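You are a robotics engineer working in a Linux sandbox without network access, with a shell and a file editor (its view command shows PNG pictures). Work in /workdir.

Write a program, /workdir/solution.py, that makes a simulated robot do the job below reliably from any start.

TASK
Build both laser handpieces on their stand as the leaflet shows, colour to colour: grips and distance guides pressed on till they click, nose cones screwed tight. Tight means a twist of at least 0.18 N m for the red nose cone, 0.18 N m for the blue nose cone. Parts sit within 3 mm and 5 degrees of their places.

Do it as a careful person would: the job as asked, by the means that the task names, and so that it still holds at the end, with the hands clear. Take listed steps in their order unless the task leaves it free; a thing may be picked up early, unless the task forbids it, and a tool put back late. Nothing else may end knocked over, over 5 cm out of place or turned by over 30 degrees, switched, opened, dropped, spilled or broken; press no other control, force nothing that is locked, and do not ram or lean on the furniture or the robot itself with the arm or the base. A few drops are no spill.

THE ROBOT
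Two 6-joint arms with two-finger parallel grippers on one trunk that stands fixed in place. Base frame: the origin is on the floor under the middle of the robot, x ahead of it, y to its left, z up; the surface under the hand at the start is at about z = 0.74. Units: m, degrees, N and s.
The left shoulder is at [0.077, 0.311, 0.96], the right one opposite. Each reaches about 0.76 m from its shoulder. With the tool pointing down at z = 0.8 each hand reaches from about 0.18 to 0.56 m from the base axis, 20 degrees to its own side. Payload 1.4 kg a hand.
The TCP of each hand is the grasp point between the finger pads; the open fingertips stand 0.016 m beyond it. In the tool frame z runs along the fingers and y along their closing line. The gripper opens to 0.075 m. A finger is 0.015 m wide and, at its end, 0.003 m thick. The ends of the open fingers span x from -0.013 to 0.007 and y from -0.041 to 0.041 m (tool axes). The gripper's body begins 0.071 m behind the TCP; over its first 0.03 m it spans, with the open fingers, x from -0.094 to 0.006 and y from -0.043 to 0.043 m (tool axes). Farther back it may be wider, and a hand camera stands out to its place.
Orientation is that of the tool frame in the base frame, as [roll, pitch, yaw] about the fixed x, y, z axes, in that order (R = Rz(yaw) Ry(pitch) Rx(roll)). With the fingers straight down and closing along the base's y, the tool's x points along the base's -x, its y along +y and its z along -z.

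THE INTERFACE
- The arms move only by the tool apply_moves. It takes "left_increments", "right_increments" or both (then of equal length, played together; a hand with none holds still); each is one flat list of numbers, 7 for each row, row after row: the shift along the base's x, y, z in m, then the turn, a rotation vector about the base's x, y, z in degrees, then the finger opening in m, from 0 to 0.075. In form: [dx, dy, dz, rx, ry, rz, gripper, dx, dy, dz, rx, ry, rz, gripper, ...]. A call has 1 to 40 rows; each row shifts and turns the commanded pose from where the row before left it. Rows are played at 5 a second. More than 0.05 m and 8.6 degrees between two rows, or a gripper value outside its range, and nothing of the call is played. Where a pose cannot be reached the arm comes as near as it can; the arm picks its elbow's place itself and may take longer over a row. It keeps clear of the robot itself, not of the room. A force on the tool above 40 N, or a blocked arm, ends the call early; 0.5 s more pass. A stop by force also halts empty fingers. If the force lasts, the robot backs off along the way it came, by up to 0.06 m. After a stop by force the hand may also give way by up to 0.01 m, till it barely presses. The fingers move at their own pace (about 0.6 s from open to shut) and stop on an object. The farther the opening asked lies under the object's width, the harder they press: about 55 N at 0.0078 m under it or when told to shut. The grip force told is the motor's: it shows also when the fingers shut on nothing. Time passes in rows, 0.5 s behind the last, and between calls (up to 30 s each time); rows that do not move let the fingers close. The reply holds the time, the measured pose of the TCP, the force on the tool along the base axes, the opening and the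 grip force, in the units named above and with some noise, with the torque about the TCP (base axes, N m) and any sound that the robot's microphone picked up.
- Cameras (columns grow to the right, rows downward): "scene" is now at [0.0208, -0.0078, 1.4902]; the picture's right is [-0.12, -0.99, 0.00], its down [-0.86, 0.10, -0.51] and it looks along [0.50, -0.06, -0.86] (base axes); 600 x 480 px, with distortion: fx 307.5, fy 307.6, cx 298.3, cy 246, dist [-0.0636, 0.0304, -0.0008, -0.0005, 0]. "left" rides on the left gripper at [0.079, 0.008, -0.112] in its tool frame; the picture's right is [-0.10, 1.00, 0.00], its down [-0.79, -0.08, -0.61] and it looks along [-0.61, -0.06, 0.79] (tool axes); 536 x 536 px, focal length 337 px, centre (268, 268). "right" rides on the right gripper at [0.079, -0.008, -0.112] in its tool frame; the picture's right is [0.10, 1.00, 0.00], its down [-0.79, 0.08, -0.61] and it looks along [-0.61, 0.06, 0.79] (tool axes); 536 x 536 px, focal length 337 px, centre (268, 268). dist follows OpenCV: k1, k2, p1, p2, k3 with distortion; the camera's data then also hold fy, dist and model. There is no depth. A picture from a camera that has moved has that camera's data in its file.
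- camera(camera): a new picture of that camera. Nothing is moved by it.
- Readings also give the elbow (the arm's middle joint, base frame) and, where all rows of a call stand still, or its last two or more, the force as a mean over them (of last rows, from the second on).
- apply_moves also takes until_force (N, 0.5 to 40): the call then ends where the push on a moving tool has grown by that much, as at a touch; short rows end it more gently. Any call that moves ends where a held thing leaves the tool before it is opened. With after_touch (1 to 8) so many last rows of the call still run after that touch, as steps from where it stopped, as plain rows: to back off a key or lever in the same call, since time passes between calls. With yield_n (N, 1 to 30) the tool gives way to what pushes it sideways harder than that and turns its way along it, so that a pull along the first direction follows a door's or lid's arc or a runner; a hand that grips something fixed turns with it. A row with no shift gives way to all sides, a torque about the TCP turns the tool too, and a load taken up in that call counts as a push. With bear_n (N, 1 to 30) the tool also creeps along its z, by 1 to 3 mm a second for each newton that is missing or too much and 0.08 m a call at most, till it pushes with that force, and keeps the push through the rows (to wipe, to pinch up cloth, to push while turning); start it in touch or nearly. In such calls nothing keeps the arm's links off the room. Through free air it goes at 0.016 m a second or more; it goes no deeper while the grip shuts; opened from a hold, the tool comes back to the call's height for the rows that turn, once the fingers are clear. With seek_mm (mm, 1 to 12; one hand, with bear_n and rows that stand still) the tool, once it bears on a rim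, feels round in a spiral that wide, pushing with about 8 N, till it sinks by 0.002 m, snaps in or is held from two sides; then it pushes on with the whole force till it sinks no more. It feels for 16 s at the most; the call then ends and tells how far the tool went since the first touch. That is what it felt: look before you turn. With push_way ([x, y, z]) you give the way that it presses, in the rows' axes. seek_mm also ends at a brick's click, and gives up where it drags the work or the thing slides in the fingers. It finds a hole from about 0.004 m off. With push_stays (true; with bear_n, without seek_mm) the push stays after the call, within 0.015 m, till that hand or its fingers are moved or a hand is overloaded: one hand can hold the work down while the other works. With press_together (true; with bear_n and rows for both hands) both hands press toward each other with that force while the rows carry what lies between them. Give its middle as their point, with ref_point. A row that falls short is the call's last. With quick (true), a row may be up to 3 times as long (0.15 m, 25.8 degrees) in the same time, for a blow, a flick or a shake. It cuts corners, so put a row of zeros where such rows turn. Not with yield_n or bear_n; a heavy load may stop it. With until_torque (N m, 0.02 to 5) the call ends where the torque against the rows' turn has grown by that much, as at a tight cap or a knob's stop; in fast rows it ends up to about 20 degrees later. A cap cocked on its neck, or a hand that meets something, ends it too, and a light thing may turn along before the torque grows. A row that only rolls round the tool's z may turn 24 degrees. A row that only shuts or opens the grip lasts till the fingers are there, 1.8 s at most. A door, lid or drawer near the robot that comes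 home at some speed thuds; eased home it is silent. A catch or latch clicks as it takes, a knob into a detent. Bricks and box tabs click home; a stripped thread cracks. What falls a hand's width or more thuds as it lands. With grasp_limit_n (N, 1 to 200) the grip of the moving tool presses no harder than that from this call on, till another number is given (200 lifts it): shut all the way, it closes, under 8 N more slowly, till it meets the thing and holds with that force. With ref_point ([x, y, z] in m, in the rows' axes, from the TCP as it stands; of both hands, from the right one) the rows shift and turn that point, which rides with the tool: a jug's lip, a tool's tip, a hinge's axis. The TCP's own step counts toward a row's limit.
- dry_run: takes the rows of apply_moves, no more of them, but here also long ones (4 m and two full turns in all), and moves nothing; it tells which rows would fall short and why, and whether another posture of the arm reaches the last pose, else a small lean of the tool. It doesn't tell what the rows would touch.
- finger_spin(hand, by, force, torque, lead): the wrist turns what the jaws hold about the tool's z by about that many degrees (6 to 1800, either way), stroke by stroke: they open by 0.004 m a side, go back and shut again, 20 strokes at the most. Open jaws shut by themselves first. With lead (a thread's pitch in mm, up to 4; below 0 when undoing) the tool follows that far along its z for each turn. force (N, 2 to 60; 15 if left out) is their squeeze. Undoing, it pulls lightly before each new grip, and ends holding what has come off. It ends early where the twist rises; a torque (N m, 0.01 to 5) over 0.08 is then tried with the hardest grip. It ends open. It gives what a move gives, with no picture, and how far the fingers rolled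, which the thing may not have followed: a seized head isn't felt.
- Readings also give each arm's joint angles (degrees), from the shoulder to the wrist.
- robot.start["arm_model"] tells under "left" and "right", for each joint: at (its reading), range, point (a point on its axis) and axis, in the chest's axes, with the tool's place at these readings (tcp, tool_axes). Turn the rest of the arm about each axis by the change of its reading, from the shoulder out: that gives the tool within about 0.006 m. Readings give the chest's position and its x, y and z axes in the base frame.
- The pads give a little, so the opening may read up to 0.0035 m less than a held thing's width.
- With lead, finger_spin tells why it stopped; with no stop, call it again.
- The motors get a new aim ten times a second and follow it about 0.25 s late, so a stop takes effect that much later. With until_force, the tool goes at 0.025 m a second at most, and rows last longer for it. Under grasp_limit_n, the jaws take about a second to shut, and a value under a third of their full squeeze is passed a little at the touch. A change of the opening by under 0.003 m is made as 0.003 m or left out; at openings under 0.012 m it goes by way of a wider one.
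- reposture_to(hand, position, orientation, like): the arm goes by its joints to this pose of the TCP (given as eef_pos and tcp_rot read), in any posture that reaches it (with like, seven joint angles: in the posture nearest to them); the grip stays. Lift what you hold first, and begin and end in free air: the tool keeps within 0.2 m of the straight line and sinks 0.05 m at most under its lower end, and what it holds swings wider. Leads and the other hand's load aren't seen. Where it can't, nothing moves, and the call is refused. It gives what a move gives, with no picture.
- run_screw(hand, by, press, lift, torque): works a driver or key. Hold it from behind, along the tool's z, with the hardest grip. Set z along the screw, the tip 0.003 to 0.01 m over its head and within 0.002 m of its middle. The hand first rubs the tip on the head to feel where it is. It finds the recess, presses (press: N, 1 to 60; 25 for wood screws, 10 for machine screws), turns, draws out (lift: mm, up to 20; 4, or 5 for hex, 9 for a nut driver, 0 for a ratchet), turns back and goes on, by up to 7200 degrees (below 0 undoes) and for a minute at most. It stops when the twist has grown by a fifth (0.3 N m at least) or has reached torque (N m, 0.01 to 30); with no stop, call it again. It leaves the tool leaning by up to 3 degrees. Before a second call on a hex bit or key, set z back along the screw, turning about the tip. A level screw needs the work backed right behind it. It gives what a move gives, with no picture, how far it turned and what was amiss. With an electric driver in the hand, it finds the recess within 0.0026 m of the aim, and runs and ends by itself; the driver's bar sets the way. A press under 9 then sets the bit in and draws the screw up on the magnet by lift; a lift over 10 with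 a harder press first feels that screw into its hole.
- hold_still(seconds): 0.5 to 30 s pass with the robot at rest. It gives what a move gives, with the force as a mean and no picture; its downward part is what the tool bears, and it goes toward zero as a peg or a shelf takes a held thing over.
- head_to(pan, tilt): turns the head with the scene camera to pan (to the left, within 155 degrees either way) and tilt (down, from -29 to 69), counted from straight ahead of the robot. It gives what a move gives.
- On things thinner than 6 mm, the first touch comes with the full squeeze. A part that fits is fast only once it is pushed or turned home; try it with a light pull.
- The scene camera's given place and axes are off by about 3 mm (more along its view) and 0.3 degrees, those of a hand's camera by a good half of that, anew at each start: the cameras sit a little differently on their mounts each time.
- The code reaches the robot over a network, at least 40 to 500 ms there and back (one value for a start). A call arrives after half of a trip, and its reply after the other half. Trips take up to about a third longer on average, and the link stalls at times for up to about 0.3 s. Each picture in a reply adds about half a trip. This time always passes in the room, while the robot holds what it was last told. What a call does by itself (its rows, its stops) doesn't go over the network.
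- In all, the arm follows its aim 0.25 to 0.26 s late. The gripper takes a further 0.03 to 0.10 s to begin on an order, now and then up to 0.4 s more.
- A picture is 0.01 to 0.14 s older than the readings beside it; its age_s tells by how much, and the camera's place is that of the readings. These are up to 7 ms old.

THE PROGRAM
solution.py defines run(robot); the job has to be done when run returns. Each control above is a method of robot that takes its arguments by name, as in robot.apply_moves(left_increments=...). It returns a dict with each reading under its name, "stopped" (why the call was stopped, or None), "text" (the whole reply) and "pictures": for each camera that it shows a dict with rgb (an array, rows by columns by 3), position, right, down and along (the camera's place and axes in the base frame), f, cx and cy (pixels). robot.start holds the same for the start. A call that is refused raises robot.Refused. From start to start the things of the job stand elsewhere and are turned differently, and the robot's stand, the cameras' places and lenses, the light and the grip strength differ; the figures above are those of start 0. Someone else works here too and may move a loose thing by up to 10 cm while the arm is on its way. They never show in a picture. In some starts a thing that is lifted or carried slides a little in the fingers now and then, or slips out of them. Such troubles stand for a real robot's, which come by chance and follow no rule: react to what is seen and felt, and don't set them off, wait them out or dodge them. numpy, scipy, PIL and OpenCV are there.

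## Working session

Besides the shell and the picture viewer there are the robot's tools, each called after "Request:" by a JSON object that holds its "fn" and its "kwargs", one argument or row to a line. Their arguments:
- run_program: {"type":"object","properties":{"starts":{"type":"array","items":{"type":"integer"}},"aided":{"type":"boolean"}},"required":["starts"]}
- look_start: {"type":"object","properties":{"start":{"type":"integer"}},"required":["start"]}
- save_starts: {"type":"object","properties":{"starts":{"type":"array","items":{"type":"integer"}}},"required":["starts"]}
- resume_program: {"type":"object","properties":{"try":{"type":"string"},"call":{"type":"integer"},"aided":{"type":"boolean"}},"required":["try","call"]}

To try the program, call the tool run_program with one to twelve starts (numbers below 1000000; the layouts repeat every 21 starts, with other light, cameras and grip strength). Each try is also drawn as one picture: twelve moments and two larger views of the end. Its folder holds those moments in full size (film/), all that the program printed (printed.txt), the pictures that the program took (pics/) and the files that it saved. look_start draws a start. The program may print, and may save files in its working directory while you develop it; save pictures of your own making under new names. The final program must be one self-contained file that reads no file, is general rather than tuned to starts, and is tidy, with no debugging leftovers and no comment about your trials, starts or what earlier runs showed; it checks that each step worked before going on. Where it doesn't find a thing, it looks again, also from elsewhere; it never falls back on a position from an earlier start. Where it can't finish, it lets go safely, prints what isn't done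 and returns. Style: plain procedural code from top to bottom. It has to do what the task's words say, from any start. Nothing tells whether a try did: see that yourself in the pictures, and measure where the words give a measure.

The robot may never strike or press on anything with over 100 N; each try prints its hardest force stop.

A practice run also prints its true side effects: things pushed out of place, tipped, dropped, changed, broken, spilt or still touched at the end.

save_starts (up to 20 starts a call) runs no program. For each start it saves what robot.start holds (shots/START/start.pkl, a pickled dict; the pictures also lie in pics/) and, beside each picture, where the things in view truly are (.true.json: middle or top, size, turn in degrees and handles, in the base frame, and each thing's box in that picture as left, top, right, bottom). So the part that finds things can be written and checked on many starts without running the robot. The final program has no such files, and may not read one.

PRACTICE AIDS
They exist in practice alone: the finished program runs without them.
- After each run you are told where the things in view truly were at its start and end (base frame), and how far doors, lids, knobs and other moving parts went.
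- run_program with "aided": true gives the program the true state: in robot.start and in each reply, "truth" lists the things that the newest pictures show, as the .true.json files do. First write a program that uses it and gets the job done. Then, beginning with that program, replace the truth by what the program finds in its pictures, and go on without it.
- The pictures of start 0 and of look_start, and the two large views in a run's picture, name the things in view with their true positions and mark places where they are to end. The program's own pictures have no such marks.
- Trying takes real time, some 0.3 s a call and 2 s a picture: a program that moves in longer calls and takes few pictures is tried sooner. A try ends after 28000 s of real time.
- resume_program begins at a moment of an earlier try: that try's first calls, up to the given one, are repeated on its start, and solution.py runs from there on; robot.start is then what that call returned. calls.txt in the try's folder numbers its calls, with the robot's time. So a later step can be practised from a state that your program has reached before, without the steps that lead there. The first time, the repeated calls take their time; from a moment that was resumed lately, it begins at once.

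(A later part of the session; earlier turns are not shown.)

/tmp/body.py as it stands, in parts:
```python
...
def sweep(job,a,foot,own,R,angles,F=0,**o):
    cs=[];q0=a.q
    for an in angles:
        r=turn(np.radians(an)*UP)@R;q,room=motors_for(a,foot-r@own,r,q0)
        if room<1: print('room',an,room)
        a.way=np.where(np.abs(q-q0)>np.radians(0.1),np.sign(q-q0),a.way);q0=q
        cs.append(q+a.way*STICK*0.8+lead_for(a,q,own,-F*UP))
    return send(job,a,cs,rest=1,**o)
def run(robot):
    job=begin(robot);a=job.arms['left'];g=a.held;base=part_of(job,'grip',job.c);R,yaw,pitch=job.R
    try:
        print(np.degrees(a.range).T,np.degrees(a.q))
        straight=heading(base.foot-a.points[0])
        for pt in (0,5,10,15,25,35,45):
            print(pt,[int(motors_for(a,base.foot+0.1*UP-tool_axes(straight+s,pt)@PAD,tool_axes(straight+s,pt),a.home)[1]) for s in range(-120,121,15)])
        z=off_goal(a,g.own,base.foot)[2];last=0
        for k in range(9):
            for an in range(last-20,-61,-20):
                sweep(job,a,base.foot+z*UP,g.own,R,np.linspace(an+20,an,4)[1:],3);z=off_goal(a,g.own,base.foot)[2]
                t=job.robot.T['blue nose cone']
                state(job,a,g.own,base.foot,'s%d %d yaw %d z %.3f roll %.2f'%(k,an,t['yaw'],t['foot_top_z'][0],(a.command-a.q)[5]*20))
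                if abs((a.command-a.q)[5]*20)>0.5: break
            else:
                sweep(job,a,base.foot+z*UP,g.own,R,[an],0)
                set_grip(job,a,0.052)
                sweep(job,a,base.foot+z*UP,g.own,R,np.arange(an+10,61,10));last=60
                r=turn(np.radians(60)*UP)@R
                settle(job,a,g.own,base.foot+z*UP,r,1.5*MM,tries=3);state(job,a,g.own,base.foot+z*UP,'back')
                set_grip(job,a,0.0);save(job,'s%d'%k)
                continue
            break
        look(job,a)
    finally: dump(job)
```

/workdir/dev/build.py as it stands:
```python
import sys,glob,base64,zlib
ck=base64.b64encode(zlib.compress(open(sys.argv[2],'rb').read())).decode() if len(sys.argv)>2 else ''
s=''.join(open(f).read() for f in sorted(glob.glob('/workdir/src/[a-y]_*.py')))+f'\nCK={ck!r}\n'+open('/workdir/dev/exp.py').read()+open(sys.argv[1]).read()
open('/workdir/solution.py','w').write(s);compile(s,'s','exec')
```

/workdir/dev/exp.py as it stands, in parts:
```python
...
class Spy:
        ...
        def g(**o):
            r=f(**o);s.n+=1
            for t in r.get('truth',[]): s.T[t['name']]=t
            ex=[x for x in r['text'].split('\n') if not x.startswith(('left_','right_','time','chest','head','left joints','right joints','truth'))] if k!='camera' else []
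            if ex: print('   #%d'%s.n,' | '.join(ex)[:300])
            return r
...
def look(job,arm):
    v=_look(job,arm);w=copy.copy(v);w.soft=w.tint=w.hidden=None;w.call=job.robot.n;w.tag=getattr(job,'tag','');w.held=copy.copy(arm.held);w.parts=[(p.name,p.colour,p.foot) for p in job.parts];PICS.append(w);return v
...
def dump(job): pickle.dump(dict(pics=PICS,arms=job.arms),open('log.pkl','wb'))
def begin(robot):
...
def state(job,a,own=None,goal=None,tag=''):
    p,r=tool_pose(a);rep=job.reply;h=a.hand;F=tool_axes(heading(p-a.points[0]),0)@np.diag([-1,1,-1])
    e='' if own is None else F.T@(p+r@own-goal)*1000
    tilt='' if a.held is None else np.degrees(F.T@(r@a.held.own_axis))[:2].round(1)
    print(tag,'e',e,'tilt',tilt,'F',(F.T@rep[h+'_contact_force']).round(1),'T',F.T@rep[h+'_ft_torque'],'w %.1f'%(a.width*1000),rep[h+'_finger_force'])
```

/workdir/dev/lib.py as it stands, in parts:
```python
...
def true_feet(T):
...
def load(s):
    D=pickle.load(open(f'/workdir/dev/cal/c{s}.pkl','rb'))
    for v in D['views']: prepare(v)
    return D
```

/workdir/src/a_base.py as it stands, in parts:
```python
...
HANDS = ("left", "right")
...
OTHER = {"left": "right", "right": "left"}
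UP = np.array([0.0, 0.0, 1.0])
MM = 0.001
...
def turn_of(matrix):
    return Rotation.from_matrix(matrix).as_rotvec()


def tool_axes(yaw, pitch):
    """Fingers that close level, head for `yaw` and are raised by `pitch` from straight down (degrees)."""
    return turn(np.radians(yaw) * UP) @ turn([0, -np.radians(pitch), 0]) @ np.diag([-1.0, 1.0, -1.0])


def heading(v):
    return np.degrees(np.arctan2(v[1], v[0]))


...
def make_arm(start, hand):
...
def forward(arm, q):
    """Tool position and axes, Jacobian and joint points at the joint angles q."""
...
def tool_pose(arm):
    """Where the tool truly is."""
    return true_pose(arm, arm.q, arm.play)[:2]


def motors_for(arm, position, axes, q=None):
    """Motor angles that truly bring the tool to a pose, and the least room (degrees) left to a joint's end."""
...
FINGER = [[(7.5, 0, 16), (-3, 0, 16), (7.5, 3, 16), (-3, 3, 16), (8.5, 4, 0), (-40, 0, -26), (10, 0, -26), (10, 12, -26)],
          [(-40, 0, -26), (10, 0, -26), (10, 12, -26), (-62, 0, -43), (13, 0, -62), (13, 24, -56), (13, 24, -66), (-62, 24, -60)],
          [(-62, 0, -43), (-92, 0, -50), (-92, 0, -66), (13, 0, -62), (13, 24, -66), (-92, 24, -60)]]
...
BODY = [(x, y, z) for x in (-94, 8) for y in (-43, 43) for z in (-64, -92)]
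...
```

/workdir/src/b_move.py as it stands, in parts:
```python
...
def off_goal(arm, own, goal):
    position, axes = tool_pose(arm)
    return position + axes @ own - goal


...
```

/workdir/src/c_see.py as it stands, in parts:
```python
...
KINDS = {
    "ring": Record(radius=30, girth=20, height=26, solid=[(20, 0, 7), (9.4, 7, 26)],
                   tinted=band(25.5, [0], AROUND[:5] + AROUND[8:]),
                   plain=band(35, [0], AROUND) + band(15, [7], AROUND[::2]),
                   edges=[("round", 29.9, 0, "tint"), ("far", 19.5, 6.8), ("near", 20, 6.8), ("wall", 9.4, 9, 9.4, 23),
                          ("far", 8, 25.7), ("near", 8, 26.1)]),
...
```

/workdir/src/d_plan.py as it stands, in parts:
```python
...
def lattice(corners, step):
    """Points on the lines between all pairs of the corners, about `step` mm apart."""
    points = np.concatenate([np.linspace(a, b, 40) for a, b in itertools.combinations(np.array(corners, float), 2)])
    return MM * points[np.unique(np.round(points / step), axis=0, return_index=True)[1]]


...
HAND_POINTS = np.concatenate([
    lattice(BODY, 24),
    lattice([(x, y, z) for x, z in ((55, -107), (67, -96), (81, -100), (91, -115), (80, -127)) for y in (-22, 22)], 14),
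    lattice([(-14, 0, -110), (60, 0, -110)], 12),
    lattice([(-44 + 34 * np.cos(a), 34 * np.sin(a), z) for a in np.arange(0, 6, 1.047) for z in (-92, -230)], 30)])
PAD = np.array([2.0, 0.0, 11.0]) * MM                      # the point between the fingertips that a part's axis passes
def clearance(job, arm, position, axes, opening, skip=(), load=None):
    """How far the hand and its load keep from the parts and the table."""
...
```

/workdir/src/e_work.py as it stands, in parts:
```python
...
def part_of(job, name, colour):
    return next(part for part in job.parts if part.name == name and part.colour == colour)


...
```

```bash
cd /workdir && (head -3 runs/019_start3/calls.txt; tail -3 runs/019_start3/calls.txt); python - <<'E'
s=open('/tmp/body.py').read()
s=s[:s.index('def run(robot)')]
open('/tmp/common.py','w').write(s)
s+='''def run(robot):
    job=begin(robot);a=job.arms['left'];g=a.held;base=part_of(job,'grip',job.c);R,yaw,pitch=job.R
    try:
        z=off_goal(a,g.own,base.foot)[2]
        for an in range(56,-61,-2):
            ok=sweep(job,a,base.foot+z*UP,g.own,R,[an],1)
            t=job.robot.T['blue nose cone'];got=np.degrees(turn_of(tool_pose(a)[1]@R.T))[2]
            state(job,a,g.own,base.foot,'%d %.1f yaw %d z %.3f grip %d roll %.2f'%(an,got,t['yaw'],t['foot_top_z'][0],job.robot.T['blue handpiece grip']['yaw'],(a.command-a.q)[5]*20))
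            if not ok: break
        look(job,a)
    finally: dump(job)
'''
open('/tmp/body.py','w').write(s)
E
python dev/build.py /tmp/body.py runs/019_start3/ck_s8.pkl
```

```text
1 2.3 s apply_moves
2 2.7 s camera
3 5.4 s apply_moves
296 545.3 s apply_moves
297 547.3 s apply_moves
298 547.7 s camera
```

Request:
{"fn": "resume_program", "kwargs": {
  "try": "019_start3",
  "call": 297,
  "aided": true
}}

```text
start 3: the program ran to its end; ended at 626 s after 60 calls; force stops 0; side effects: hp cone blue is still touched; picture: runs/020_start3/film.png
truly, at the start (base frame, m): handpiece stand middle [0.446, 0.066, 0.762], turned -76.0 degrees; red focus lens middle [0.48, -0.145, 0.757], turned -90.0 degrees; tip lens middle [0.525, -0.165, 0.752], turned -90.0 degrees; blue focus lens middle [0.48, -0.235, 0.757], turned -90.0 degrees; tip lens middle [0.525, -0.215, 0.752], turned -90.0 degrees; red handpiece grip middle [0.565, 0.286, 0.792], turned -88.0 degrees; red nose cone middle [0.483, 0.374, 0.77], turned -88.0 degrees; red distance guide middle [0.57, -0.248, 0.771], turned -90.0 degrees; blue handpiece grip middle [0.563, 0.376, 0.792], turned -88.0 degrees; blue nose cone middle [0.485, 0.284, 0.77], turned -88.0 degrees; blue distance guide middle [0.57, -0.132, 0.771], turned -90.0 degrees; grip tray middle [0.524, 0.33, 0.747], turned -88.0 degrees; optics tray middle [0.525, -0.19, 0.747], turned -90.0 degrees
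truly, at the end (base frame, m): handpiece stand middle [0.446, 0.066, 0.762], turned -76.0 degrees; red focus lens middle [0.437, 0.123, 0.865], turned -60.0 degrees; tip lens middle [0.525, -0.165, 0.752], turned -90.0 degrees; tip lens middle [0.525, -0.215, 0.752], turned -90.0 degrees; red handpiece grip middle [0.437, 0.123, 0.816], turned -114.0 degrees; red distance guide middle [0.57, -0.248, 0.771], turned -90.0 degrees; blue handpiece grip middle [0.466, 0.011, 0.816], turned -178.0 degrees; blue nose cone middle [0.466, 0.011, 0.878], turned 175.0 degrees; blue distance guide middle [0.57, -0.132, 0.771], turned -90.0 degrees; optics tray middle [0.525, -0.19, 0.747], turned -90.0 degrees; handpiece leaflet middle [0.784, 0.186, 0.873], turned -95.0 degrees
.2 51.2
-26 -25.3 yaw -152 z 0.852 grip -150 roll -0.35 e [-0.32 -0.74 82.72] tilt [-0.1 -0. ] F [-3.6 -0.4 -0.2] T [-0.07 -0.07  0.12] w 38.2 51.7
-28 -27.6 yaw -154 z 0.852 grip -152 roll -0.27 e [-0.41 -0.94 82.56] tilt [-0.1  0. ] F [-5.5 -0.5 -0.7] T [-0.05 -0.02  0.18] w 38.2 51.4
-30 -29.5 yaw -156 z 0.852 grip -153 roll -0.29 e [-0.32 -1.14 82.56] tilt [-0.2  0.1] F [-5.  -0.  -0.1] T [-0.12  0.06  0.14] w 38.2 51.8
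-32 -31.6 yaw -158 z 0.852 grip -155 roll -0.26 e [-0.3  -1.19 82.54] tilt [-0.1  0.1] F [-3.8 -0.7  0.1] T [-0.09 -0.03  0.22] w 38.2 51.2
-34 -33.6 yaw -160 z 0.852 grip -157 roll -0.24 e [-0.33 -0.96 82.66] tilt [-0.1  0.1] F [-1.2  0.1  1. ] T [0.05 0.01 0.14] w 38.2 51.9
-36 -35.7 yaw -162 z 0.852 grip -158 roll -0.21 e [-0.38 -1.11 82.68] tilt [-0.1  0.2] F [-3.  -0.2 -0.5] T [0.02 0.02 0.14] w 38.2 51.2
-38 -37.4 yaw -164 z 0.852 grip -160 roll -0.31 e [-0.48 -1.18 82.53] tilt [-0.1  0.2] F [-4.4  0.  -0.7] T [-0.02 -0.03  0.14] w 38.1 51.6
-40 -39.3 yaw -165 z 0.852 grip -161 roll -0.35 e [-0.56 -1.14 82.5 ] tilt [-0.1  0.2] F [-4.7 -0.7 -0.1] T [-0.05 -0.02  0.11] w 38.1 52.0
-42 -41.4 yaw -168 z 0.852 grip -163 roll -0.32 e [-0.56 -1.22 82.53] tilt [-0.   0.2] F [-5.  -0.4 -0.3] T [-0.02  0.01  0.14] w 38.1 51.2
-44 -43.3 yaw -169 z 0.852 grip -165 roll -0.36 e [-0.52 -1.33 82.55] tilt [-0.   0.2] F [-5.  -0.1  0.4] T [-0.02 -0.01  0.17] w 38.1 51.5
-46 -45.6 yaw -171 z 0.852 grip -167 roll -0.28 e [-0.62 -1.8  82.37] tilt [-0.1  0.3] F [-8.2 -0.   0.4] T [-0.04  0.01  0.15] w 38.1 51.8
-48 -47.6 yaw -173 z 0.852 grip -168 roll -0.29 e [-0.54 -1.86 82.58] tilt [-0.1  0.3] F [-3.1  0.1 -0.1] T [-0.06 -0.    0.14] w 38.1 51.6
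-50 -49.5 yaw -175 z 0.852 grip -170 roll -0.29 e [-0.28 -1.81 82.79] tilt [-0.2  0.3] F [-4.3  0.3 -0.4] T [-0.07 -0.    0.15] w 38.1 51.8
-52 -51.7 yaw -177 z 0.852 grip -172 roll -0.22 e [-0.28 -1.25 82.57] tilt [0.2 0.3] F [-0.9  0.6  1.4] T [ 0.05 -0.01  0.17] w 38.1 50.8
-54 -53.6 yaw -179 z 0.852 grip -173 roll -0.23 e [-0.37 -1.25 82.58] tilt [0.1 0.4] F [-3.7 -0.5  0. ] T [0.02 0.15 0.16] w 38.1 51.6
-56 -55.4 yaw 179 z 0.852 grip -175 roll -0.31 e [-0.42 -1.31 82.51] tilt [0.  0.4] F [-2.3 -0.1  0.5] T [-0.04  0.25  0.17] w 38.1 52.0
-58 -57.3 yaw 177 z 0.852 grip -176 roll -0.31 e [-0.34 -0.67 82.54] tilt [0.3 0.3] F [ 1.4 -1.   2.2] T [ 0.05 -0.07  0.11] w 38.1 51.4
-60 -59.4 yaw 175 z 0.852 grip -178 roll -0.28 e [-0.5  -0.63 82.67] tilt [0.2 0.3] F [3.3 0.7 1.3] T [0.02 0.23 0.18] w 38.1 50.6
```

```bash
cd /workdir && cat runs/020_start3/printed.txt | cut -c1-170 | sed 's/tilt \[[^]]*\]//' | head -64
```

```text
56 55.8 yaw -70 z 0.853 grip -134 roll -0.05 e [-0.51  0.36 83.55]  F [ 4.9 -1.3  2.5] T [0.06 0.11 0.07] w 38.2 52.1
54 53.8 yaw -72 z 0.853 grip -134 roll -0.06 e [-0.55  0.54 83.25]  F [-1.8 -1.2 -1.5] T [ 0.09 -0.05  0.08] w 38.1 51.9
52 51.9 yaw -74 z 0.853 grip -134 roll -0.10 e [-0.55  0.61 83.4 ]  F [ 4.8 -0.7  1.8] T [0.04 0.14 0.04] w 38.1 51.5
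50 50.1 yaw -76 z 0.853 grip -134 roll -0.14 e [-0.65  0.38 83.1 ]  F [-3.5  0.  -0.9] T [ 0.03 -0.16  0.09] w 38.1 51.5
48 48.2 yaw -78 z 0.853 grip -134 roll -0.18 e [-0.33  0.5  83.26]  F [ 2.9 -0.5  0.9] T [-0.08 -0.25  0.05] w 38.1 51.5
46 45.8 yaw -80 z 0.853 grip -134 roll -0.04 e [-0.54  0.61 83.37]  F [ 3.7 -0.4  2.3] T [0.06 0.07 0.07] w 38.1 51.6
44 44.0 yaw -82 z 0.853 grip -134 roll -0.08 e [-0.5   0.68 83.17]  F [ 3.6 -1.   1.3] T [ 0.   -0.21  0.09] w 38.1 51.3
42 41.8 yaw -85 z 0.853 grip -134 roll -0.01 e [-0.48  0.53 83.13]  F [ 2.  -0.3  1.5] T [-0.04 -0.19  0.07] w 38.1 51.7
40 40.1 yaw -86 z 0.853 grip -134 roll -0.11 e [-0.46  0.56 83.13]  F [ 3.7 -0.7  0.8] T [-0.1  -0.25  0.04] w 38.1 52.0
38 37.9 yaw -88 z 0.853 grip -134 roll -0.06 e [-0.63  0.57 83.22]  F [ 3.9 -0.1  2.5] T [-0.01 -0.06  0.04] w 38.1 51.2
36 36.0 yaw -90 z 0.853 grip -134 roll -0.09 e [-0.55  0.56 83.29]  F [ 6.2 -0.1  3. ] T [0.   0.11 0.09] w 38.1 51.8
34 34.1 yaw -92 z 0.853 grip -134 roll -0.10 e [-0.52  0.53 82.87]  F [ 2.1 -0.7  0.5] T [0.09 0.   0.07] w 38.1 51.9
32 32.0 yaw -94 z 0.853 grip -134 roll -0.09 e [-0.52  0.6  82.76]  F [ 0.6 -0.   1.9] T [0.03 0.07 0.06] w 38.1 51.8
30 30.2 yaw -96 z 0.853 grip -134 roll -0.15 e [-0.37  0.54 82.93]  F [ 5.  -0.8  0.9] T [0.03 0.07 0.03] w 38.1 51.9
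28 28.0 yaw -98 z 0.853 grip -134 roll -0.07 e [-0.44  0.52 82.93]  F [ 3.8 -0.5  1.9] T [0.01 0.12 0.06] w 38.1 51.1
26 26.1 yaw -100 z 0.852 grip -134 roll -0.10 e [-0.33  0.52 82.63]  F [ 1.7 -0.6  1.6] T [ 0.05 -0.06  0.06] w 38.1 51.7
24 23.9 yaw -102 z 0.852 grip -134 roll -0.05 e [-0.36  0.46 82.63]  F [ 0.6 -0.3  0.7] T [-0.02 -0.13  0.04] w 38.1 51.2
22 22.0 yaw -104 z 0.852 grip -134 roll -0.07 e [-0.35  0.49 82.6 ]  F [-0.  -0.5  1.3] T [-0.06 -0.14  0.06] w 38.1 51.8
20 20.1 yaw -106 z 0.852 grip -134 roll -0.11 e [-0.07  0.49 83.17]  F [4.2 0.6 1.7] T [-0.04  0.13  0.03] w 38.1 51.5
18 18.1 yaw -108 z 0.852 grip -134 roll -0.10 e [-0.4   0.47 83.16]  F [ 5.3 -1.3  2.8] T [-0.    0.02  0.06] w 38.1 52.0
16 16.1 yaw -110 z 0.852 grip -134 roll -0.10 e [-0.35  0.6  82.67]  F [ 0.7 -0.4  0.1] T [-0.01 -0.08  0.07] w 38.1 51.7
14 14.0 yaw -112 z 0.852 grip -134 roll -0.06 e [-0.1   0.61 82.74]  F [0.1 0.9 1. ] T [-0.11 -0.13  0.06] w 38.1 51.9
12 12.1 yaw -114 z 0.852 grip -134 roll -0.10 e [-0.26  0.37 82.75]  F [-0.3 -0.1  0.5] T [ 0.01 -0.04  0.08] w 38.1 51.7
10 10.0 yaw -116 z 0.852 grip -134 roll -0.10 e [-0.18  0.33 82.76]  F [1.2 0.1 1.3] T [-0.06 -0.07  0.04] w 38.1 52.1
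8 8.0 yaw -118 z 0.852 grip -134 roll -0.06 e [-0.53  0.52 83.16]  F [ 3.2 -0.7  2.2] T [0.02 0.1  0.06] w 38.1 52.1
6 6.0 yaw -120 z 0.852 grip -134 roll -0.06 e [-0.29  0.47 83.3 ]  F [ 1.7 -0.4 -0.9] T [0.02 0.01 0.03] w 38.1 51.8
4 4.2 yaw -122 z 0.852 grip -134 roll -0.15 e [-0.3   0.37 82.94]  F [ 1.4 -0.4  1.3] T [-0.1  -0.06  0.04] w 38.1 51.9
2 2.0 yaw -124 z 0.852 grip -134 roll -0.06 e [-0.25  0.51 82.53]  F [-2.3 -0.1  0.7] T [ 0.   -0.09  0.1 ] w 38.1 51.3
0 0.0 yaw -126 z 0.852 grip -134 roll -0.08 e [-0.13  0.32 82.55]  F [1.9 0.8 2.4] T [-0.09 -0.08  0.1 ] w 38.1 51.6
-2 -1.5 yaw -128 z 0.852 grip -134 roll -0.23 e [-0.52  0.37 82.46]  F [1.4 0.5 2. ] T [ 0.04 -0.08  0.11] w 38.1 51.5
-4 -3.5 yaw -130 z 0.852 grip -135 roll -0.25 e [ 0.03  0.21 82.64]  F [ 0.1 -0.2  2.5] T [-0.01 -0.05  0.13] w 38.1 51.7
-6 -5.5 yaw -132 z 0.852 grip -136 roll -0.24 e [ 0.02  0.16 82.72]  F [0.2 0.  1.8] T [-0.06 -0.08  0.11] w 38.1 51.6
-8 -7.4 yaw -134 z 0.852 grip -137 roll -0.27 e [-0.08  0.11 82.83]  F [1.5 0.1 3. ] T [-0.03 -0.07  0.1 ] w 38.1 51.7
-10 -9.4 yaw -136 z 0.852 grip -138 roll -0.29 e [-0.38 -0.05 82.52]  F [-4.5  0.1  0. ] T [-0.04 -0.17  0.13] w 38.2 51.3
-12 -11.4 yaw -138 z 0.852 grip -139 roll -0.30 e [-0.39 -0.07 82.53]  F [-3.5 -0.2 -0.4] T [-0.03 -0.1   0.12] w 38.2 51.4
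-14 -13.5 yaw -140 z 0.852 grip -141 roll -0.26 e [-0.41 -0.25 82.53]  F [-3.3 -0.4  0.3] T [-0.04 -0.09  0.14] w 38.2 51.7
-16 -15.5 yaw -142 z 0.852 grip -142 roll -0.26 e [-0.46 -0.3  82.53]  F [-3.4 -0.   1.2] T [-0.03 -0.08  0.14] w 38.2 51.9
-18 -17.6 yaw -144 z 0.852 grip -144 roll -0.24 e [-0.48 -0.33 82.53]  F [-4.  -0.2  0.3] T [-0.02 -0.01  0.18] w 38.2 51.9
-20 -19.3 yaw -146 z 0.852 grip -145 roll -0.33 e [-0.34 -0.29 82.54]  F [-3.6  0.1  0.4] T [-0.09 -0.08  0.1 ] w 38.2 51.9
-22 -21.5 yaw -148 z 0.852 grip -147 roll -0.29 e [-0.4  -0.47 82.43]  F [-3.5 -1.   0.1] T [-0.11 -0.05  0.15] w 38.2 51.6
-24 -23.3 yaw -150 z 0.852 grip -148 roll -0.33 e [-0.37 -0.62 82.52]  F [-4.4 -0.4  0.8] T [-0.1   0.03  0.13] w 38.2 51.2
-26 -25.3 yaw -152 z 0.852 grip -150 roll -0.35 e [-0.32 -0.74 82.72]  F [-3.6 -0.4 -0.2] T [-0.07 -0.07  0.12] w 38.2 51.7
-28 -27.6 yaw -154 z 0.852 grip -152 roll -0.27 e [-0.41 -0.94 82.56]  F [-5.5 -0.5 -0.7] T [-0.05 -0.02  0.18] w 38.2 51.4
-30 -29.5 yaw -156 z 0.852 grip -153 roll -0.29 e [-0.32 -1.14 82.56]  F [-5.  -0.  -0.1] T [-0.12  0.06  0.14] w 38.2 51.8
-32 -31.6 yaw -158 z 0.852 grip -155 roll -0.26 e [-0.3  -1.19 82.54]  F [-3.8 -0.7  0.1] T [-0.09 -0.03  0.22] w 38.2 51.2
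-34 -33.6 yaw -160 z 0.852 grip -157 roll -0.24 e [-0.33 -0.96 82.66]  F [-1.2  0.1  1. ] T [0.05 0.01 0.14] w 38.2 51.9
-36 -35.7 yaw -162 z 0.852 grip -158 roll -0.21 e [-0.38 -1.11 82.68]  F [-3.  -0.2 -0.5] T [0.02 0.02 0.14] w 38.2 51.2
-38 -37.4 yaw -164 z 0.852 grip -160 roll -0.31 e [-0.48 -1.18 82.53]  F [-4.4  0.  -0.7] T [-0.02 -0.03  0.14] w 38.1 51.6
-40 -39.3 yaw -165 z 0.852 grip -161 roll -0.35 e [-0.56 -1.14 82.5 ]  F [-4.7 -0.7 -0.1] T [-0.05 -0.02  0.11] w 38.1 52.0
-42 -41.4 yaw -168 z 0.852 grip -163 roll -0.32 e [-0.56 -1.22 82.53]  F [-5.  -0.4 -0.3] T [-0.02  0.01  0.14] w 38.1 51.2
-44 -43.3 yaw -169 z 0.852 grip -165 roll -0.36 e [-0.52 -1.33 82.55]  F [-5.  -0.1  0.4] T [-0.02 -0.01  0.17] w 38.1 51.5
-46 -45.6 yaw -171 z 0.852 grip -167 roll -0.28 e [-0.62 -1.8  82.37]  F [-8.2 -0.   0.4] T [-0.04  0.01  0.15] w 38.1 51.8
-48 -47.6 yaw -173 z 0.852 grip -168 roll -0.29 e [-0.54 -1.86 82.58]  F [-3.1  0.1 -0.1] T [-0.06 -0.    0.14] w 38.1 51.6
-50 -49.5 yaw -175 z 0.852 grip -170 roll -0.29 e [-0.28 -1.81 82.79]  F [-4.3  0.3 -0.4] T [-0.07 -0.    0.15] w 38.1 51.8
-52 -51.7 yaw -177 z 0.852 grip -172 roll -0.22 e [-0.28 -1.25 82.57]  F [-0.9  0.6  1.4] T [ 0.05 -0.01  0.17] w 38.1 50.8
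-54 -53.6 yaw -179 z 0.852 grip -173 roll -0.23 e [-0.37 -1.25 82.58]  F [-3.7 -0.5  0. ] T [0.02 0.15 0.16] w 38.1 51.6
-56 -55.4 yaw 179 z 0.852 grip -175 roll -0.31 e [-0.42 -1.31 82.51]  F [-2.3 -0.1  0.5] T [-0.04  0.25  0.17] w 38.1 52.0
-58 -57.3 yaw 177 z 0.852 grip -176 roll -0.31 e [-0.34 -0.67 82.54]  F [ 1.4 -1.   2.2] T [ 0.05 -0.07  0.11] w 38.1 51.4
-60 -59.4 yaw 175 z 0.852 grip -178 roll -0.28 e [-0.5  -0.63 82.67]  F [3.3 0.7 1.3] T [0.02 0.23 0.18] w 38.1 50.6
```

```bash
cd /workdir && cat /tmp/common.py > /tmp/body.py; cat >> /tmp/body.py <<'E'
def run(robot):
    job=begin(robot);a=job.arms['left'];g=a.held;base=part_of(job,'grip',job.c);R,yaw,pitch=job.R
    try:
        z=off_goal(a,g.own,base.foot)[2]
        for an in list(range(50,-1,-10))+list(range(-5,-61,-5)):
            ok=sweep(job,a,base.foot+z*UP,g.own,R,[an],1 if an>10 else 12 if an>0 else 24)
            t=job.robot.T['blue nose cone'];got=np.degrees(turn_of(tool_pose(a)[1]@R.T))[2]
            if an<15: state(job,a,g.own,base.foot,'%d %.1f yaw %d grip %d roll %.2f'%(an,got,t['yaw'],job.robot.T['blue handpiece grip']['yaw'],(a.command-a.q)[5]*20))
            if not ok: break
    finally: dump(job)
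E
python dev/build.py /tmp/body.py runs/019_start3/ck_s8.pkl
```

```text
(no output)
```

Request:
{"fn": "resume_program", "kwargs": {
  "try": "019_start3",
  "call": 297,
  "aided": true
}}

```text
start 3: the program ran to its end; ended at 573 s after 18 calls; force stops 0; side effects: hp cone blue is still touched; picture: runs/021_start3/film.png
truly, at the start (base frame, m): handpiece stand middle [0.446, 0.066, 0.762], turned -76.0 degrees; red focus lens middle [0.48, -0.145, 0.757], turned -90.0 degrees; tip lens middle [0.525, -0.165, 0.752], turned -90.0 degrees; blue focus lens middle [0.48, -0.235, 0.757], turned -90.0 degrees; tip lens middle [0.525, -0.215, 0.752], turned -90.0 degrees; red handpiece grip middle [0.565, 0.286, 0.792], turned -88.0 degrees; red nose cone middle [0.483, 0.374, 0.77], turned -88.0 degrees; red distance guide middle [0.57, -0.248, 0.771], turned -90.0 degrees; blue handpiece grip middle [0.563, 0.376, 0.792], turned -88.0 degrees; blue nose cone middle [0.485, 0.284, 0.77], turned -88.0 degrees; blue distance guide middle [0.57, -0.132, 0.771], turned -90.0 degrees; grip tray middle [0.524, 0.33, 0.747], turned -88.0 degrees; optics tray middle [0.525, -0.19, 0.747], turned -90.0 degrees
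truly, at the end (base frame, m): handpiece stand middle [0.446, 0.066, 0.762], turned -76.0 degrees; red focus lens middle [0.437, 0.123, 0.865], turned -60.0 degrees; tip lens middle [0.525, -0.165, 0.752], turned -90.0 degrees; tip lens middle [0.525, -0.215, 0.752], turned -90.0 degrees; red handpiece grip middle [0.437, 0.123, 0.816], turned -114.0 degrees; red distance guide middle [0.57, -0.248, 0.771], turned -90.0 degrees; blue handpiece grip middle [0.466, 0.011, 0.816], turned -162.0 degrees; blue nose cone middle [0.466, 0.011, 0.878], turned -173.0 degrees; blue distance guide middle [0.57, -0.132, 0.771], turned -90.0 degrees; optics tray middle [0.525, -0.19, 0.747], turned -90.0 degrees; grip tray middle [0.524, 0.33, 0.747], turned -88.0 degrees; handpiece leaflet middle [0.784, 0.186, 0.873], turned -95.0 degrees
10 10.0 yaw -116 grip -134 roll -0.07 e [-1.06 -0.08 80.68] tilt [0.4 0.1] F [ 0.3 -0.2 10.2] T [-0.01 -0.09  0.09] w 38.1 51.8
0 0.0 yaw -126 grip -134 roll -0.11 e [-2.49 -0.91 77.4 ] tilt [0.4 0.2] F [ 1.   0.2 21.7] T [-0.16  0.05  0.07] w 38.1 51.6
-5 -4.6 yaw -131 grip -135 roll -0.23 e [-1.81 -1.21 78.17] tilt [0.4 0.3] F [-3.4  0.3 18.6] T [-0.16 -0.15  0.18] w 38.1 51.3
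-10 -9.2 yaw -135 grip -136 roll -0.38 e [-1.71 -1.83 78.04] tilt [0.3 0.4] F [ 0.4  0.7 21.1] T [-0.1  -0.03  0.17] w 38.1 51.2
-15 -14.1 yaw -140 grip -138 roll -0.44 e [-1.97 -1.93 77.89] tilt [0.4 0.4] F [-2.5 -1.3 20. ] T [-0.18 -0.11  0.27] w 38.1 51.7
-20 -18.9 yaw -144 grip -141 roll -0.49 e [-1.93 -2.38 77.7 ] tilt [0.3 0.5] F [-1.6  0.2 21.3] T [-0.17  0.04  0.2 ] w 38.1 51.2
-25 -24.5 yaw -147 grip -143 roll -0.32 e [-2.03 -2.89 76.54] tilt [0.6 0.6] F [-2.3  0.2 21.3] T [-0.14  0.    0.23] w 37.9 51.4
-30 -29.1 yaw -150 grip -146 roll -0.45 e [-2.16 -3.03 76.46] tilt [0.7 0.6] F [-2.3  0.2 19.4] T [-0.22  0.04  0.22] w 37.9 51.1
-35 -34.9 yaw -152 grip -147 roll -0.18 e [-2.09 -3.31 75.19] tilt [0.8 0.7] F [-3.  -0.6 19.4] T [-0.05 -0.01  0.13] w 37.8 49.2
-40 -38.9 yaw -154 grip -149 roll -0.52 e [-1.68 -3.47 75.14] tilt [0.8 0.9] F [ 0.3  0.1 21. ] T [-0.13  0.06  0.2 ] w 37.7 49.5
-45 -43.7 yaw -159 grip -152 roll -0.59 e [-2.03 -3.8  74.99] tilt [0.7 1. ] F [-0.  -1.  20.2] T [-0.2   0.2   0.29] w 37.7 49.0
-50 -48.8 yaw -163 grip -155 roll -0.51 e [-1.6  -3.06 74.9 ] tilt [0.8 1. ] F [ 1.4 -0.6 19.8] T [-0.15  0.2   0.26] w 37.7 49.4
-55 -53.5 yaw -168 grip -159 roll -0.61 e [-2.09 -3.5  74.72] tilt [1.  1.1] F [-2.4 -0.8 19.7] T [-0.05  0.22  0.29] w 37.7 49.3
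-60 -58.4 yaw -172 grip -162 roll -0.64 e [-2.33 -2.91 74.67] tilt [1.1 1. ] F [-1.3 -1.2 19. ] T [-0.02  0.25  0.3 ] w 37.7 49.6
```

View /workdir/runs/014_start3/film.png

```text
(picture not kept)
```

```bash
cd /workdir && ls shots | tr '\n' ' '; ls shots/0 shots/0/pics; cat > dev/lay.py <<'E'
def layout(s):
    S=pickle.load(open(f'/workdir/shots/{s}/start.pkl','rb'));T={}
    for f in sorted(glob.glob(f'/workdir/shots/{s}/**/*.true.json',recursive=True),key=lambda f:'scene' not in f)[:1]:
        j=json.load(open(f));j=j if isinstance(j,list) else j.get('things',j)
        for t in j: T[t['name']+('2' if t['name'] in T else '')]=t
    job=Record(arms={h:make_arm(S,h) for h in HANDS},parts=[],floor=0.744,T=T)
    for (n,c),f in true_feet(T).items():
        n='tip' if n.startswith('tip') else n
        job.parts.append(Record(name=n,kind=KINDS[n],colour=c,foot=f,axis=UP))
    return job
E
cat > /tmp/t.py <<'E'
exec(open('/workdir/dev/lib.py').read());exec(open('/workdir/dev/lay.py').read())
for s in range(21):
    j=layout(s);T=j.T
    f=lambda n:(np.round(np.array(T[n]['centre'][:2])*1000).astype(int).tolist(),T[n]['yaw']) if n in T else None
    print(s,len(j.parts),[np.round(p.foot[:2]*1000).astype(int).tolist() for p in j.parts if p.name=='ring'],f('grip tray'),f('optics tray'),f('handpiece leaflet'))
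print([T[n]['size'] for n in('grip tray','optics tray','handpiece leaflet','handpiece stand')])
E
python /tmp/t.py
```

```text
0 1 10 11 12 13 14 15 16 17 18 19 2 20 21 22 3 30 39 4 40 41 5 51 6 60 61 7 8 9 shots/0:
pics
start.pkl

shots/0/pics:
000_left.json
000_left.png
000_left.true.json
000_right.json
000_right.png
000_right.true.json
000_scene.json
000_scene.png
000_scene.true.json
0 12 [[459, 60], [573, 36]] ([525, 260], -90.0) ([525, -240], -90.0) None
1 12 [[561, -38], [505, 64]] ([526, 267], -92.0) ([525, -240], -90.0) None
2 12 [[568, 43], [456, 15]] ([529, 240], -90.0) ([525, -240], -90.0) None
3 12 [[460, 10], [432, 122]] ([524, 330], -88.0) ([525, -190], -90.0) None
4 12 [[448, -20], [540, 52]] ([527, 258], -93.0) ([525, -240], -90.0) None
5 12 [[489, 175], [389, 117]] ([538, 387], -85.0) ([525, -140], -90.0) None
6 12 [[492, -96], [494, 20]] ([478, 225], -89.0) ([475, -290], -90.0) ([704, -19], -85.0)
7 12 [[452, -34], [554, 20]] ([526, 245], -88.0) ([525, -240], -90.0) None
8 12 [[575, -37], [459, -31]] ([529, 274], -95.0) ([525, -240], -90.0) None
9 10 [[530, 17], [470, -83]] ([475, 210], -90.0) ([475, -290], -90.0) None
10 12 [[475, -52], [501, 62]] ([532, 273], -100.0) ([527, -244], -89.0) None
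11 12 [[400, 118], [510, 82]] ([526, 381], -88.0) ([529, -151], -83.0) None
12 12 [[470, -27], [504, -137]] ([475, 160], -90.0) ([475, -340], -90.0) ([739, -158], -82.0)
13 12 [[459, -50], [529, 42]] ([532, 275], -80.0) ([525, -240], -90.0) None
14 12 [[492, 1], [428, 99]] ([477, 344], -77.0) ([475, -190], -90.0) None
15 12 [[521, -31], [563, -139]] ([521, 178], -90.0) ([530, -356], -85.0) None
16 12 [[571, -154], [457, -130]] ([528, 111], -91.0) ([526, -393], -89.0) None
17 12 [[580, 4], [464, -6]] ([525, 210], -90.0) ([525, -290], -90.0) None
18 12 [[449, -4], [555, 46]] ([527, 254], -87.0) ([525, -240], -90.0) None
19 7 [[581, 51], [467, 29]] ([522, 278], -95.0) ([525, -240], -90.0) None
20 12 [[561, 84], [459, 28]] ([524, 329], -79.0) ([525, -190], -90.0) NoneTraceback (most recent call last):
  File "/tmp/t.py", line 6, in <module>
    print([T[n]['size'] for n in('grip tray','optics tray','handpiece leaflet','handpiece stand')])
           ~^^^
KeyError: 'handpiece leaflet'
```

```bash
cd /workdir && cat > dev/lay.py <<'E'
def layout(s):
    S=pickle.load(open(f'/workdir/shots/{s}/start.pkl','rb'));T={}
    for s2 in (s,s+21,s+42):
        for f in sorted(glob.glob(f'/workdir/shots/{s2}/**/*.true.json',recursive=True),key=lambda f:'scene' not in f):
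            j=json.load(open(f));j=j if isinstance(j,list) else j.get('things',j)
            for t in j:
                n=t['name']
                if n=='tip lens' and n in T and np.linalg.norm(np.subtract(T[n]['centre'],t['centre']))>0.02: n+='2'
                T.setdefault(n,t)
    job=Record(arms={h:make_arm(S,h) for h in HANDS},parts=[],floor=0.744,T=T)
    for (n,c),f in true_feet(T).items():
        n='tip' if n.startswith('tip') else n
        job.parts.append(Record(name=n,kind=KINDS[n],colour=c,foot=f,axis=UP))
    return job
E
cat > /tmp/t.py <<'E'
exec(open('/workdir/dev/lib.py').read());exec(open('/workdir/dev/lay.py').read())
for s in range(21):
    j=layout(s);T=j.T
    f=lambda n:(np.round(np.array(T[n]['centre'][:2])*1000).astype(int).tolist(),T[n]['yaw']) if n in T else None
    print(s,len(j.parts),f('handpiece leaflet'),end=' | ')
T=layout(6).T
print([T[n] for n in('grip tray','optics tray','handpiece leaflet','handpiece stand')])
a=j.arms['left'];print(a.points,a.tcp,a.tool,a.axes);p,r,_,pts=forward(a,a.q);print((pts-p)@r*1000)
E
python /tmp/t.py; grep -h "leaflet middle" -r runs/*/*.txt | head -3
```

```text
0 12 None | 1 12 None | 2 12 None | 3 12 None | 4 12 None | 5 12 None | 6 12 ([704, -19], -85.0) | 7 12 None | 8 12 None | 9 12 None | 10 12 None | 11 12 None | 12 12 ([739, -158], -82.0) | 13 12 None | 14 12 None | 15 12 None | 16 12 None | 17 12 None | 18 12 None | 19 12 None | 20 12 None | [{'name': 'grip tray', 'centre': [0.478, 0.225, 0.747], 'size': [0.2, 0.16, 0.014], 'yaw': -89.0, 'tilt': 0, 'foot_top_z': [0.74, 0.754], 'box': [178, 256, 260, 310]}, {'name': 'optics tray', 'centre': [0.475, -0.29, 0.747], 'size': [0.2, 0.16, 0.014], 'yaw': -90.0, 'tilt': 0, 'foot_top_z': [0.74, 0.754], 'box': [373, 260, 459, 317]}, {'name': 'handpiece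 leaflet', 'centre': [0.704, -0.019, 0.873], 'size': [0.42, 0.193, 0.265], 'yaw': -85.0, 'tilt': 0, 'foot_top_z': [0.74, 1.005], 'box': [232, 136, 394, 250]}, {'name': 'handpiece stand', 'centre': [0.493, -0.038, 0.762], 'size': [0.22, 0.1, 0.045], 'yaw': -91.0, 'tilt': 0, 'foot_top_z': [0.74, 0.785], 'box': [277, 260, 362, 298]}]
[[0.06 0.3  0.92]
 [0.08 0.31 0.96]
 [0.09 0.33 1.22]
 [0.29 0.48 1.24]
 [0.32 0.5  1.17]
 [0.29 0.48 1.14]] [0.25 0.48 1.  ] [[-1.   -0.    0.  ]
 [-0.    1.    0.01]
 [-0.    0.01 -1.  ]] [[ 0.    0.   -1.  ]
 [-0.61  0.79  0.  ]
 [-0.61  0.79  0.  ]
 [-0.61  0.79  0.  ]
 [ 0.79  0.61  0.01]
 [-0.   -0.01  1.  ]]
[[ 188.71 -182.21   82.22]
 [ 172.8  -169.53   41.5 ]
 [ 155.46 -153.27 -221.39]
 [ -43.69    0.55 -240.3 ]
 [ -75.28   24.11 -166.32]
 [ -44.03    0.04 -131.  ]]
```

```bash
cd /workdir && cat > /tmp/t.py <<'E'
exec(open('/workdir/dev/lib.py').read());exec(open('/workdir/dev/lay.py').read())
from scipy.spatial import cKDTree
from functools import lru_cache
FP=np.concatenate([lattice(p,4) for p in FINGER])
HP=np.concatenate([lattice(BODY,6),HAND_POINTS])
def cloud(w): 
    f=FP+[0,w/2,0];return np.concatenate([f,f*[1,-1,1],HP])-PAD
CH=cloud(0.05);CT=cloud(0.05)
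@lru_cache(None)
def tree(ph): return cKDTree(CH@tool_axes(0,ph).T)
@lru_cache(None)
def gap(ph,pt,dy,dz): return tree(ph).query(CT[::2]@tool_axes(dy,pt).T+dz*MM*UP,distance_upper_bound=0.06)[0].min()
for ph,dz in ((60,75),(70,60),(80,50),(90,30)):
    print('holder pitch',ph,'dz',dz,'lowest',(CH@tool_axes(0,ph).T)[:,2].min()*1000+863-dz-740)
    for pt in (15,30,45,60,75): print('  ',pt,np.array([min(gap(ph,pt,dy,dz),0.06) for dy in range(45,181,15)])*1000)
E
python /tmp/t.py
```

```text
holder pitch 60 dz 75 lowest 33.92373906318494
   15 [0.94 1.27 0.39 1.7  1.   0.54 0.79 0.86 1.17 0.39]
   30 [1.22 1.6  1.62 0.59 0.74 0.51 0.39 1.18 0.46 1.09]
   45 [1.42 0.76 0.31 0.47 0.87 1.3  1.63 1.3  0.36 1.54]
   60 [0.93 0.98 1.34 0.99 0.68 0.52 1.92 1.11 1.52 7.94]
   75 [1.82 1.94 0.48 1.36 0.38 0.81 0.56 0.6  1.26 8.64]
holder pitch 70 dz 60 lowest 22.46189480908845
   15 [1.01 0.81 2.04 1.22 0.91 1.86 2.01 2.29 2.53 1.5 ]
   30 [1.17 0.91 0.63 1.13 1.59 2.24 4.88 5.37 6.17 8.48]
   45 [ 0.91  1.47  1.07  0.46  1.05  4.51  5.56  5.22  9.06 15.71]
   60 [ 1.44  1.7   1.02  0.8   1.79  3.59  6.14  5.55  9.44 16.36]
   75 [ 1.84  0.8   0.91  0.64  1.15  2.74  5.87  5.25  9.91 16.42]
holder pitch 80 dz 50 lowest 7.231780367946726
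   15 [5.5  3.7  5.1  2.29 6.15 6.18 8.28 8.92 5.84 6.46]
   30 [ 1.94  2.38  0.67  2.09  8.14 10.12  8.57  9.38 13.8  19.06]
   45 [ 2.04  0.53  0.94  2.6   7.27  9.72  8.37 10.07 14.23 20.05]
   60 [ 0.91  0.55  0.88  2.47  5.38  9.29  8.85  9.8  13.38 18.53]
   75 [ 0.59  0.89  0.19  2.82  3.1   7.63  9.08  9.16 12.95 17.5 ]
holder pitch 90 dz 30 lowest 4.0
   15 [ 2.72  6.64  9.54 12.82 10.87  6.64  3.49  3.96  5.23  9.59]
   30 [ 3.81  5.62  3.33  8.21  8.02  5.99  4.7   2.53  5.33 10.12]
   45 [ 1.67  1.24  1.96  3.2   5.1   4.47  4.55  2.    5.87 10.15]
   60 [0.91 0.78 1.73 3.11 2.89 2.99 3.46 3.26 4.56 8.98]
   75 [0.61 0.84 1.05 2.   0.96 2.65 3.14 3.06 3.76 8.34]
```

```bash
cd /workdir && cat > /tmp/t.py <<'E'
exec(open('/workdir/dev/lib.py').read());exec(open('/workdir/dev/lay.py').read())
from scipy.spatial import cKDTree
from functools import lru_cache
FP=np.concatenate([lattice(p,4) for p in FINGER])
HP=np.concatenate([lattice(BODY,6),HAND_POINTS])
def cloud(w): 
    f=FP+[0,w/2,0];return np.concatenate([f,f*[1,-1,1],HP])-PAD
CH=cloud(0.04)
@lru_cache(None)
def tree(ph): return cKDTree(CH@tool_axes(0,ph).T)
CT={w:cloud(w*MM)[::3] for w in(28,42)}
@lru_cache(None)
def gap(ph,pt,dy,dz,w): return min(0.03,tree(ph).query(CT[w]@tool_axes(dy,pt).T+dz*MM*UP,distance_upper_bound=0.03)[0].min())
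HOLDS=((60,22),(65,27),(70,34),(75,41),(80,48))
for s in range(21):
    j=layout(s);j.floor=0.748
    for c in('red','blue'):
        f=part_of(j,'ring',c).foot
        part_of(j,'grip',c).foot=f+0.008*UP;part_of(j,'focus',c).foot=f+0.093*UP;part_of(j,'cone',c).foot=f+0.093*UP
    out=[]
    for c in('red','blue'):
        g=part_of(j,'grip',c);skip=[p for p in j.parts if np.linalg.norm((p.foot-g.foot)[:2])<0.01]
        for ht,w in((13,42),(46,28)):
            best=[]
            for hh in HANDS:
                H,T=j.arms[hh],j.arms[OTHER[hh]]
                def ok(a,pt,yaw,h,w):
                    R=tool_axes(yaw,pt);p=g.foot+h*MM*UP-R@PAD
                    return motors_for(a,p,R,a.home)[1]>4 and clearance(j,a,p,R,w,skip)>0.012-0.008*(a is H)
                hs=[(ph,h,y) for ph,h in HOLDS for y in range(-120,121,15) if abs(y-heading(g.foot-H.points[0]))<80 and ok(H,ph,y,h,0.046)]
                ts={(pt,y) for pt in(10,20,30,40,50,60) for y in range(-120,121,15) if abs(y-heading(g.foot-T.points[0]))<90 and ok(T,pt,y,85+ht,0.048)}
                for ph,h,yh in hs:
                    for pt,y in ts:
                        if (pt,y+15) in ts and (pt,y+30) in ts:
                            best.append((round(min(gap(ph,pt,abs(yh-y-k),85+ht-h,w) for k in(0,15,30))*1000,1),hh[0],ph,yh,pt,y))
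            out.append(max(best) if best else None)
    print(s,*[tuple(map(lambda x:x if isinstance(x,str) else float(x),o)) if o else o for o in out],flush=True)
E
time python /tmp/t.py
```

```text
0 (8.0, 'r', 70.0, 90.0, 60.0, -90.0) (15.4, 'r', 70.0, 90.0, 60.0, -75.0) (11.9, 'r', 70.0, 105.0, 60.0, -90.0) (16.8, 'r', 70.0, 105.0, 60.0, -90.0)
1 (11.3, 'l', 70.0, -105.0, 50.0, 60.0) (16.8, 'l', 70.0, -105.0, 60.0, 60.0) (1.6, 'l', 70.0, -30.0, 60.0, 60.0) (13.6, 'r', 70.0, 75.0, 40.0, -75.0)
2 (11.9, 'r', 70.0, 105.0, 60.0, -90.0) (16.8, 'r', 70.0, 105.0, 60.0, -90.0) (8.0, 'r', 70.0, 90.0, 60.0, -90.0) (15.4, 'r', 70.0, 90.0, 60.0, -75.0)
3 (7.3, 'l', 70.0, -90.0, 30.0, 60.0) (15.4, 'r', 70.0, 60.0, 60.0, -105.0) (7.3, 'r', 70.0, 105.0, 30.0, -75.0) (15.3, 'r', 70.0, 105.0, 40.0, -90.0)
4 (11.9, 'r', 70.0, 105.0, 60.0, -90.0) (16.8, 'r', 70.0, 105.0, 60.0, -90.0) (11.9, 'r', 70.0, 105.0, 60.0, -90.0) (16.8, 'r', 70.0, 105.0, 60.0, -90.0)
5 (11.9, 'r', 70.0, 120.0, 60.0, -75.0) (16.8, 'r', 70.0, 120.0, 60.0, -75.0) (11.9, 'r', 70.0, 105.0, 60.0, -90.0) (16.8, 'r', 70.0, 105.0, 60.0, -90.0)
6 (7.3, 'l', 70.0, -75.0, 30.0, 75.0) (15.4, 'l', 70.0, -105.0, 60.0, 30.0) (7.0, 'l', 70.0, -60.0, 30.0, 75.0) (15.4, 'l', 70.0, -60.0, 60.0, 75.0)
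7 (8.0, 'r', 70.0, 90.0, 60.0, -90.0) (15.4, 'r', 70.0, 90.0, 60.0, -75.0) (11.9, 'r', 70.0, 105.0, 60.0, -90.0) (16.8, 'r', 70.0, 105.0, 60.0, -90.0)
8 (11.9, 'r', 70.0, 105.0, 60.0, -90.0) (16.8, 'r', 70.0, 105.0, 60.0, -90.0) (8.0, 'l', 70.0, -90.0, 60.0, 60.0) (15.4, 'l', 70.0, -75.0, 60.0, 60.0)
9 (11.9, 'l', 70.0, -90.0, 60.0, 75.0) (16.8, 'l', 70.0, -90.0, 60.0, 75.0) (11.9, 'r', 70.0, 105.0, 60.0, -90.0) (16.8, 'r', 70.0, 105.0, 60.0, -90.0)
10 (7.3, 'l', 70.0, -105.0, 30.0, 45.0) (15.3, 'l', 70.0, -105.0, 40.0, 60.0) (7.8, 'r', 70.0, 105.0, 50.0, -75.0) (15.4, 'r', 70.0, 105.0, 60.0, -60.0)
11 (11.9, 'r', 70.0, 105.0, 60.0, -90.0) (16.8, 'r', 70.0, 105.0, 60.0, -90.0) (11.9, 'r', 70.0, 120.0, 60.0, -75.0) (16.8, 'r', 70.0, 120.0, 60.0, -75.0)
12 (7.5, 'l', 65.0, -105.0, 60.0, 60.0) (12.7, 'l', 70.0, 15.0, 10.0, 60.0) (7.8, 'l', 70.0, -105.0, 50.0, 45.0) (15.4, 'r', 70.0, 60.0, 60.0, -105.0)
13 (11.9, 'r', 70.0, 105.0, 60.0, -90.0) (16.8, 'r', 70.0, 105.0, 60.0, -90.0) (11.9, 'l', 70.0, -90.0, 60.0, 75.0) (16.8, 'r', 70.0, 105.0, 60.0, -90.0)
14 (11.3, 'l', 70.0, -105.0, 50.0, 60.0) (16.8, 'l', 70.0, -105.0, 60.0, 60.0) (11.9, 'l', 70.0, -105.0, 60.0, 60.0) (16.8, 'l', 70.0, -105.0, 60.0, 60.0)
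15 (1.6, 'l', 70.0, -30.0, 60.0, 60.0) (10.0, 'l', 70.0, 0.0, 20.0, 30.0) (8.0, 'r', 70.0, 75.0, 60.0, -105.0) (16.5, 'l', 70.0, -105.0, 50.0, 60.0)
16 (11.9, 'r', 70.0, 90.0, 60.0, -105.0) (16.8, 'r', 70.0, 90.0, 60.0, -105.0) (8.0, 'l', 70.0, -90.0, 60.0, 60.0) (15.4, 'r', 70.0, 90.0, 60.0, -75.0)
17 (11.9, 'r', 70.0, 105.0, 60.0, -90.0) (16.8, 'r', 70.0, 105.0, 60.0, -90.0) (8.0, 'r', 70.0, 90.0, 60.0, -90.0) (15.4, 'r', 70.0, 90.0, 60.0, -75.0)
18 (8.0, 'r', 70.0, 90.0, 60.0, -90.0) (15.4, 'r', 70.0, 90.0, 60.0, -75.0) (11.9, 'r', 70.0, 105.0, 60.0, -90.0) (16.8, 'r', 70.0, 105.0, 60.0, -90.0)
19 (11.9, 'r', 70.0, 105.0, 60.0, -90.0) (16.8, 'r', 70.0, 105.0, 60.0, -90.0) (8.0, 'r', 70.0, 90.0, 60.0, -90.0) (15.4, 'r', 70.0, 90.0, 60.0, -75.0)
20 (11.9, 'r', 70.0, 105.0, 60.0, -90.0) (16.8, 'r', 70.0, 105.0, 60.0, -90.0) (8.0, 'r', 70.0, 90.0, 60.0, -90.0) (15.4, 'r', 70.0, 90.0, 60.0, -75.0)
real	0m58.508s
user	0m58.376s
sys	0m0.058s
```

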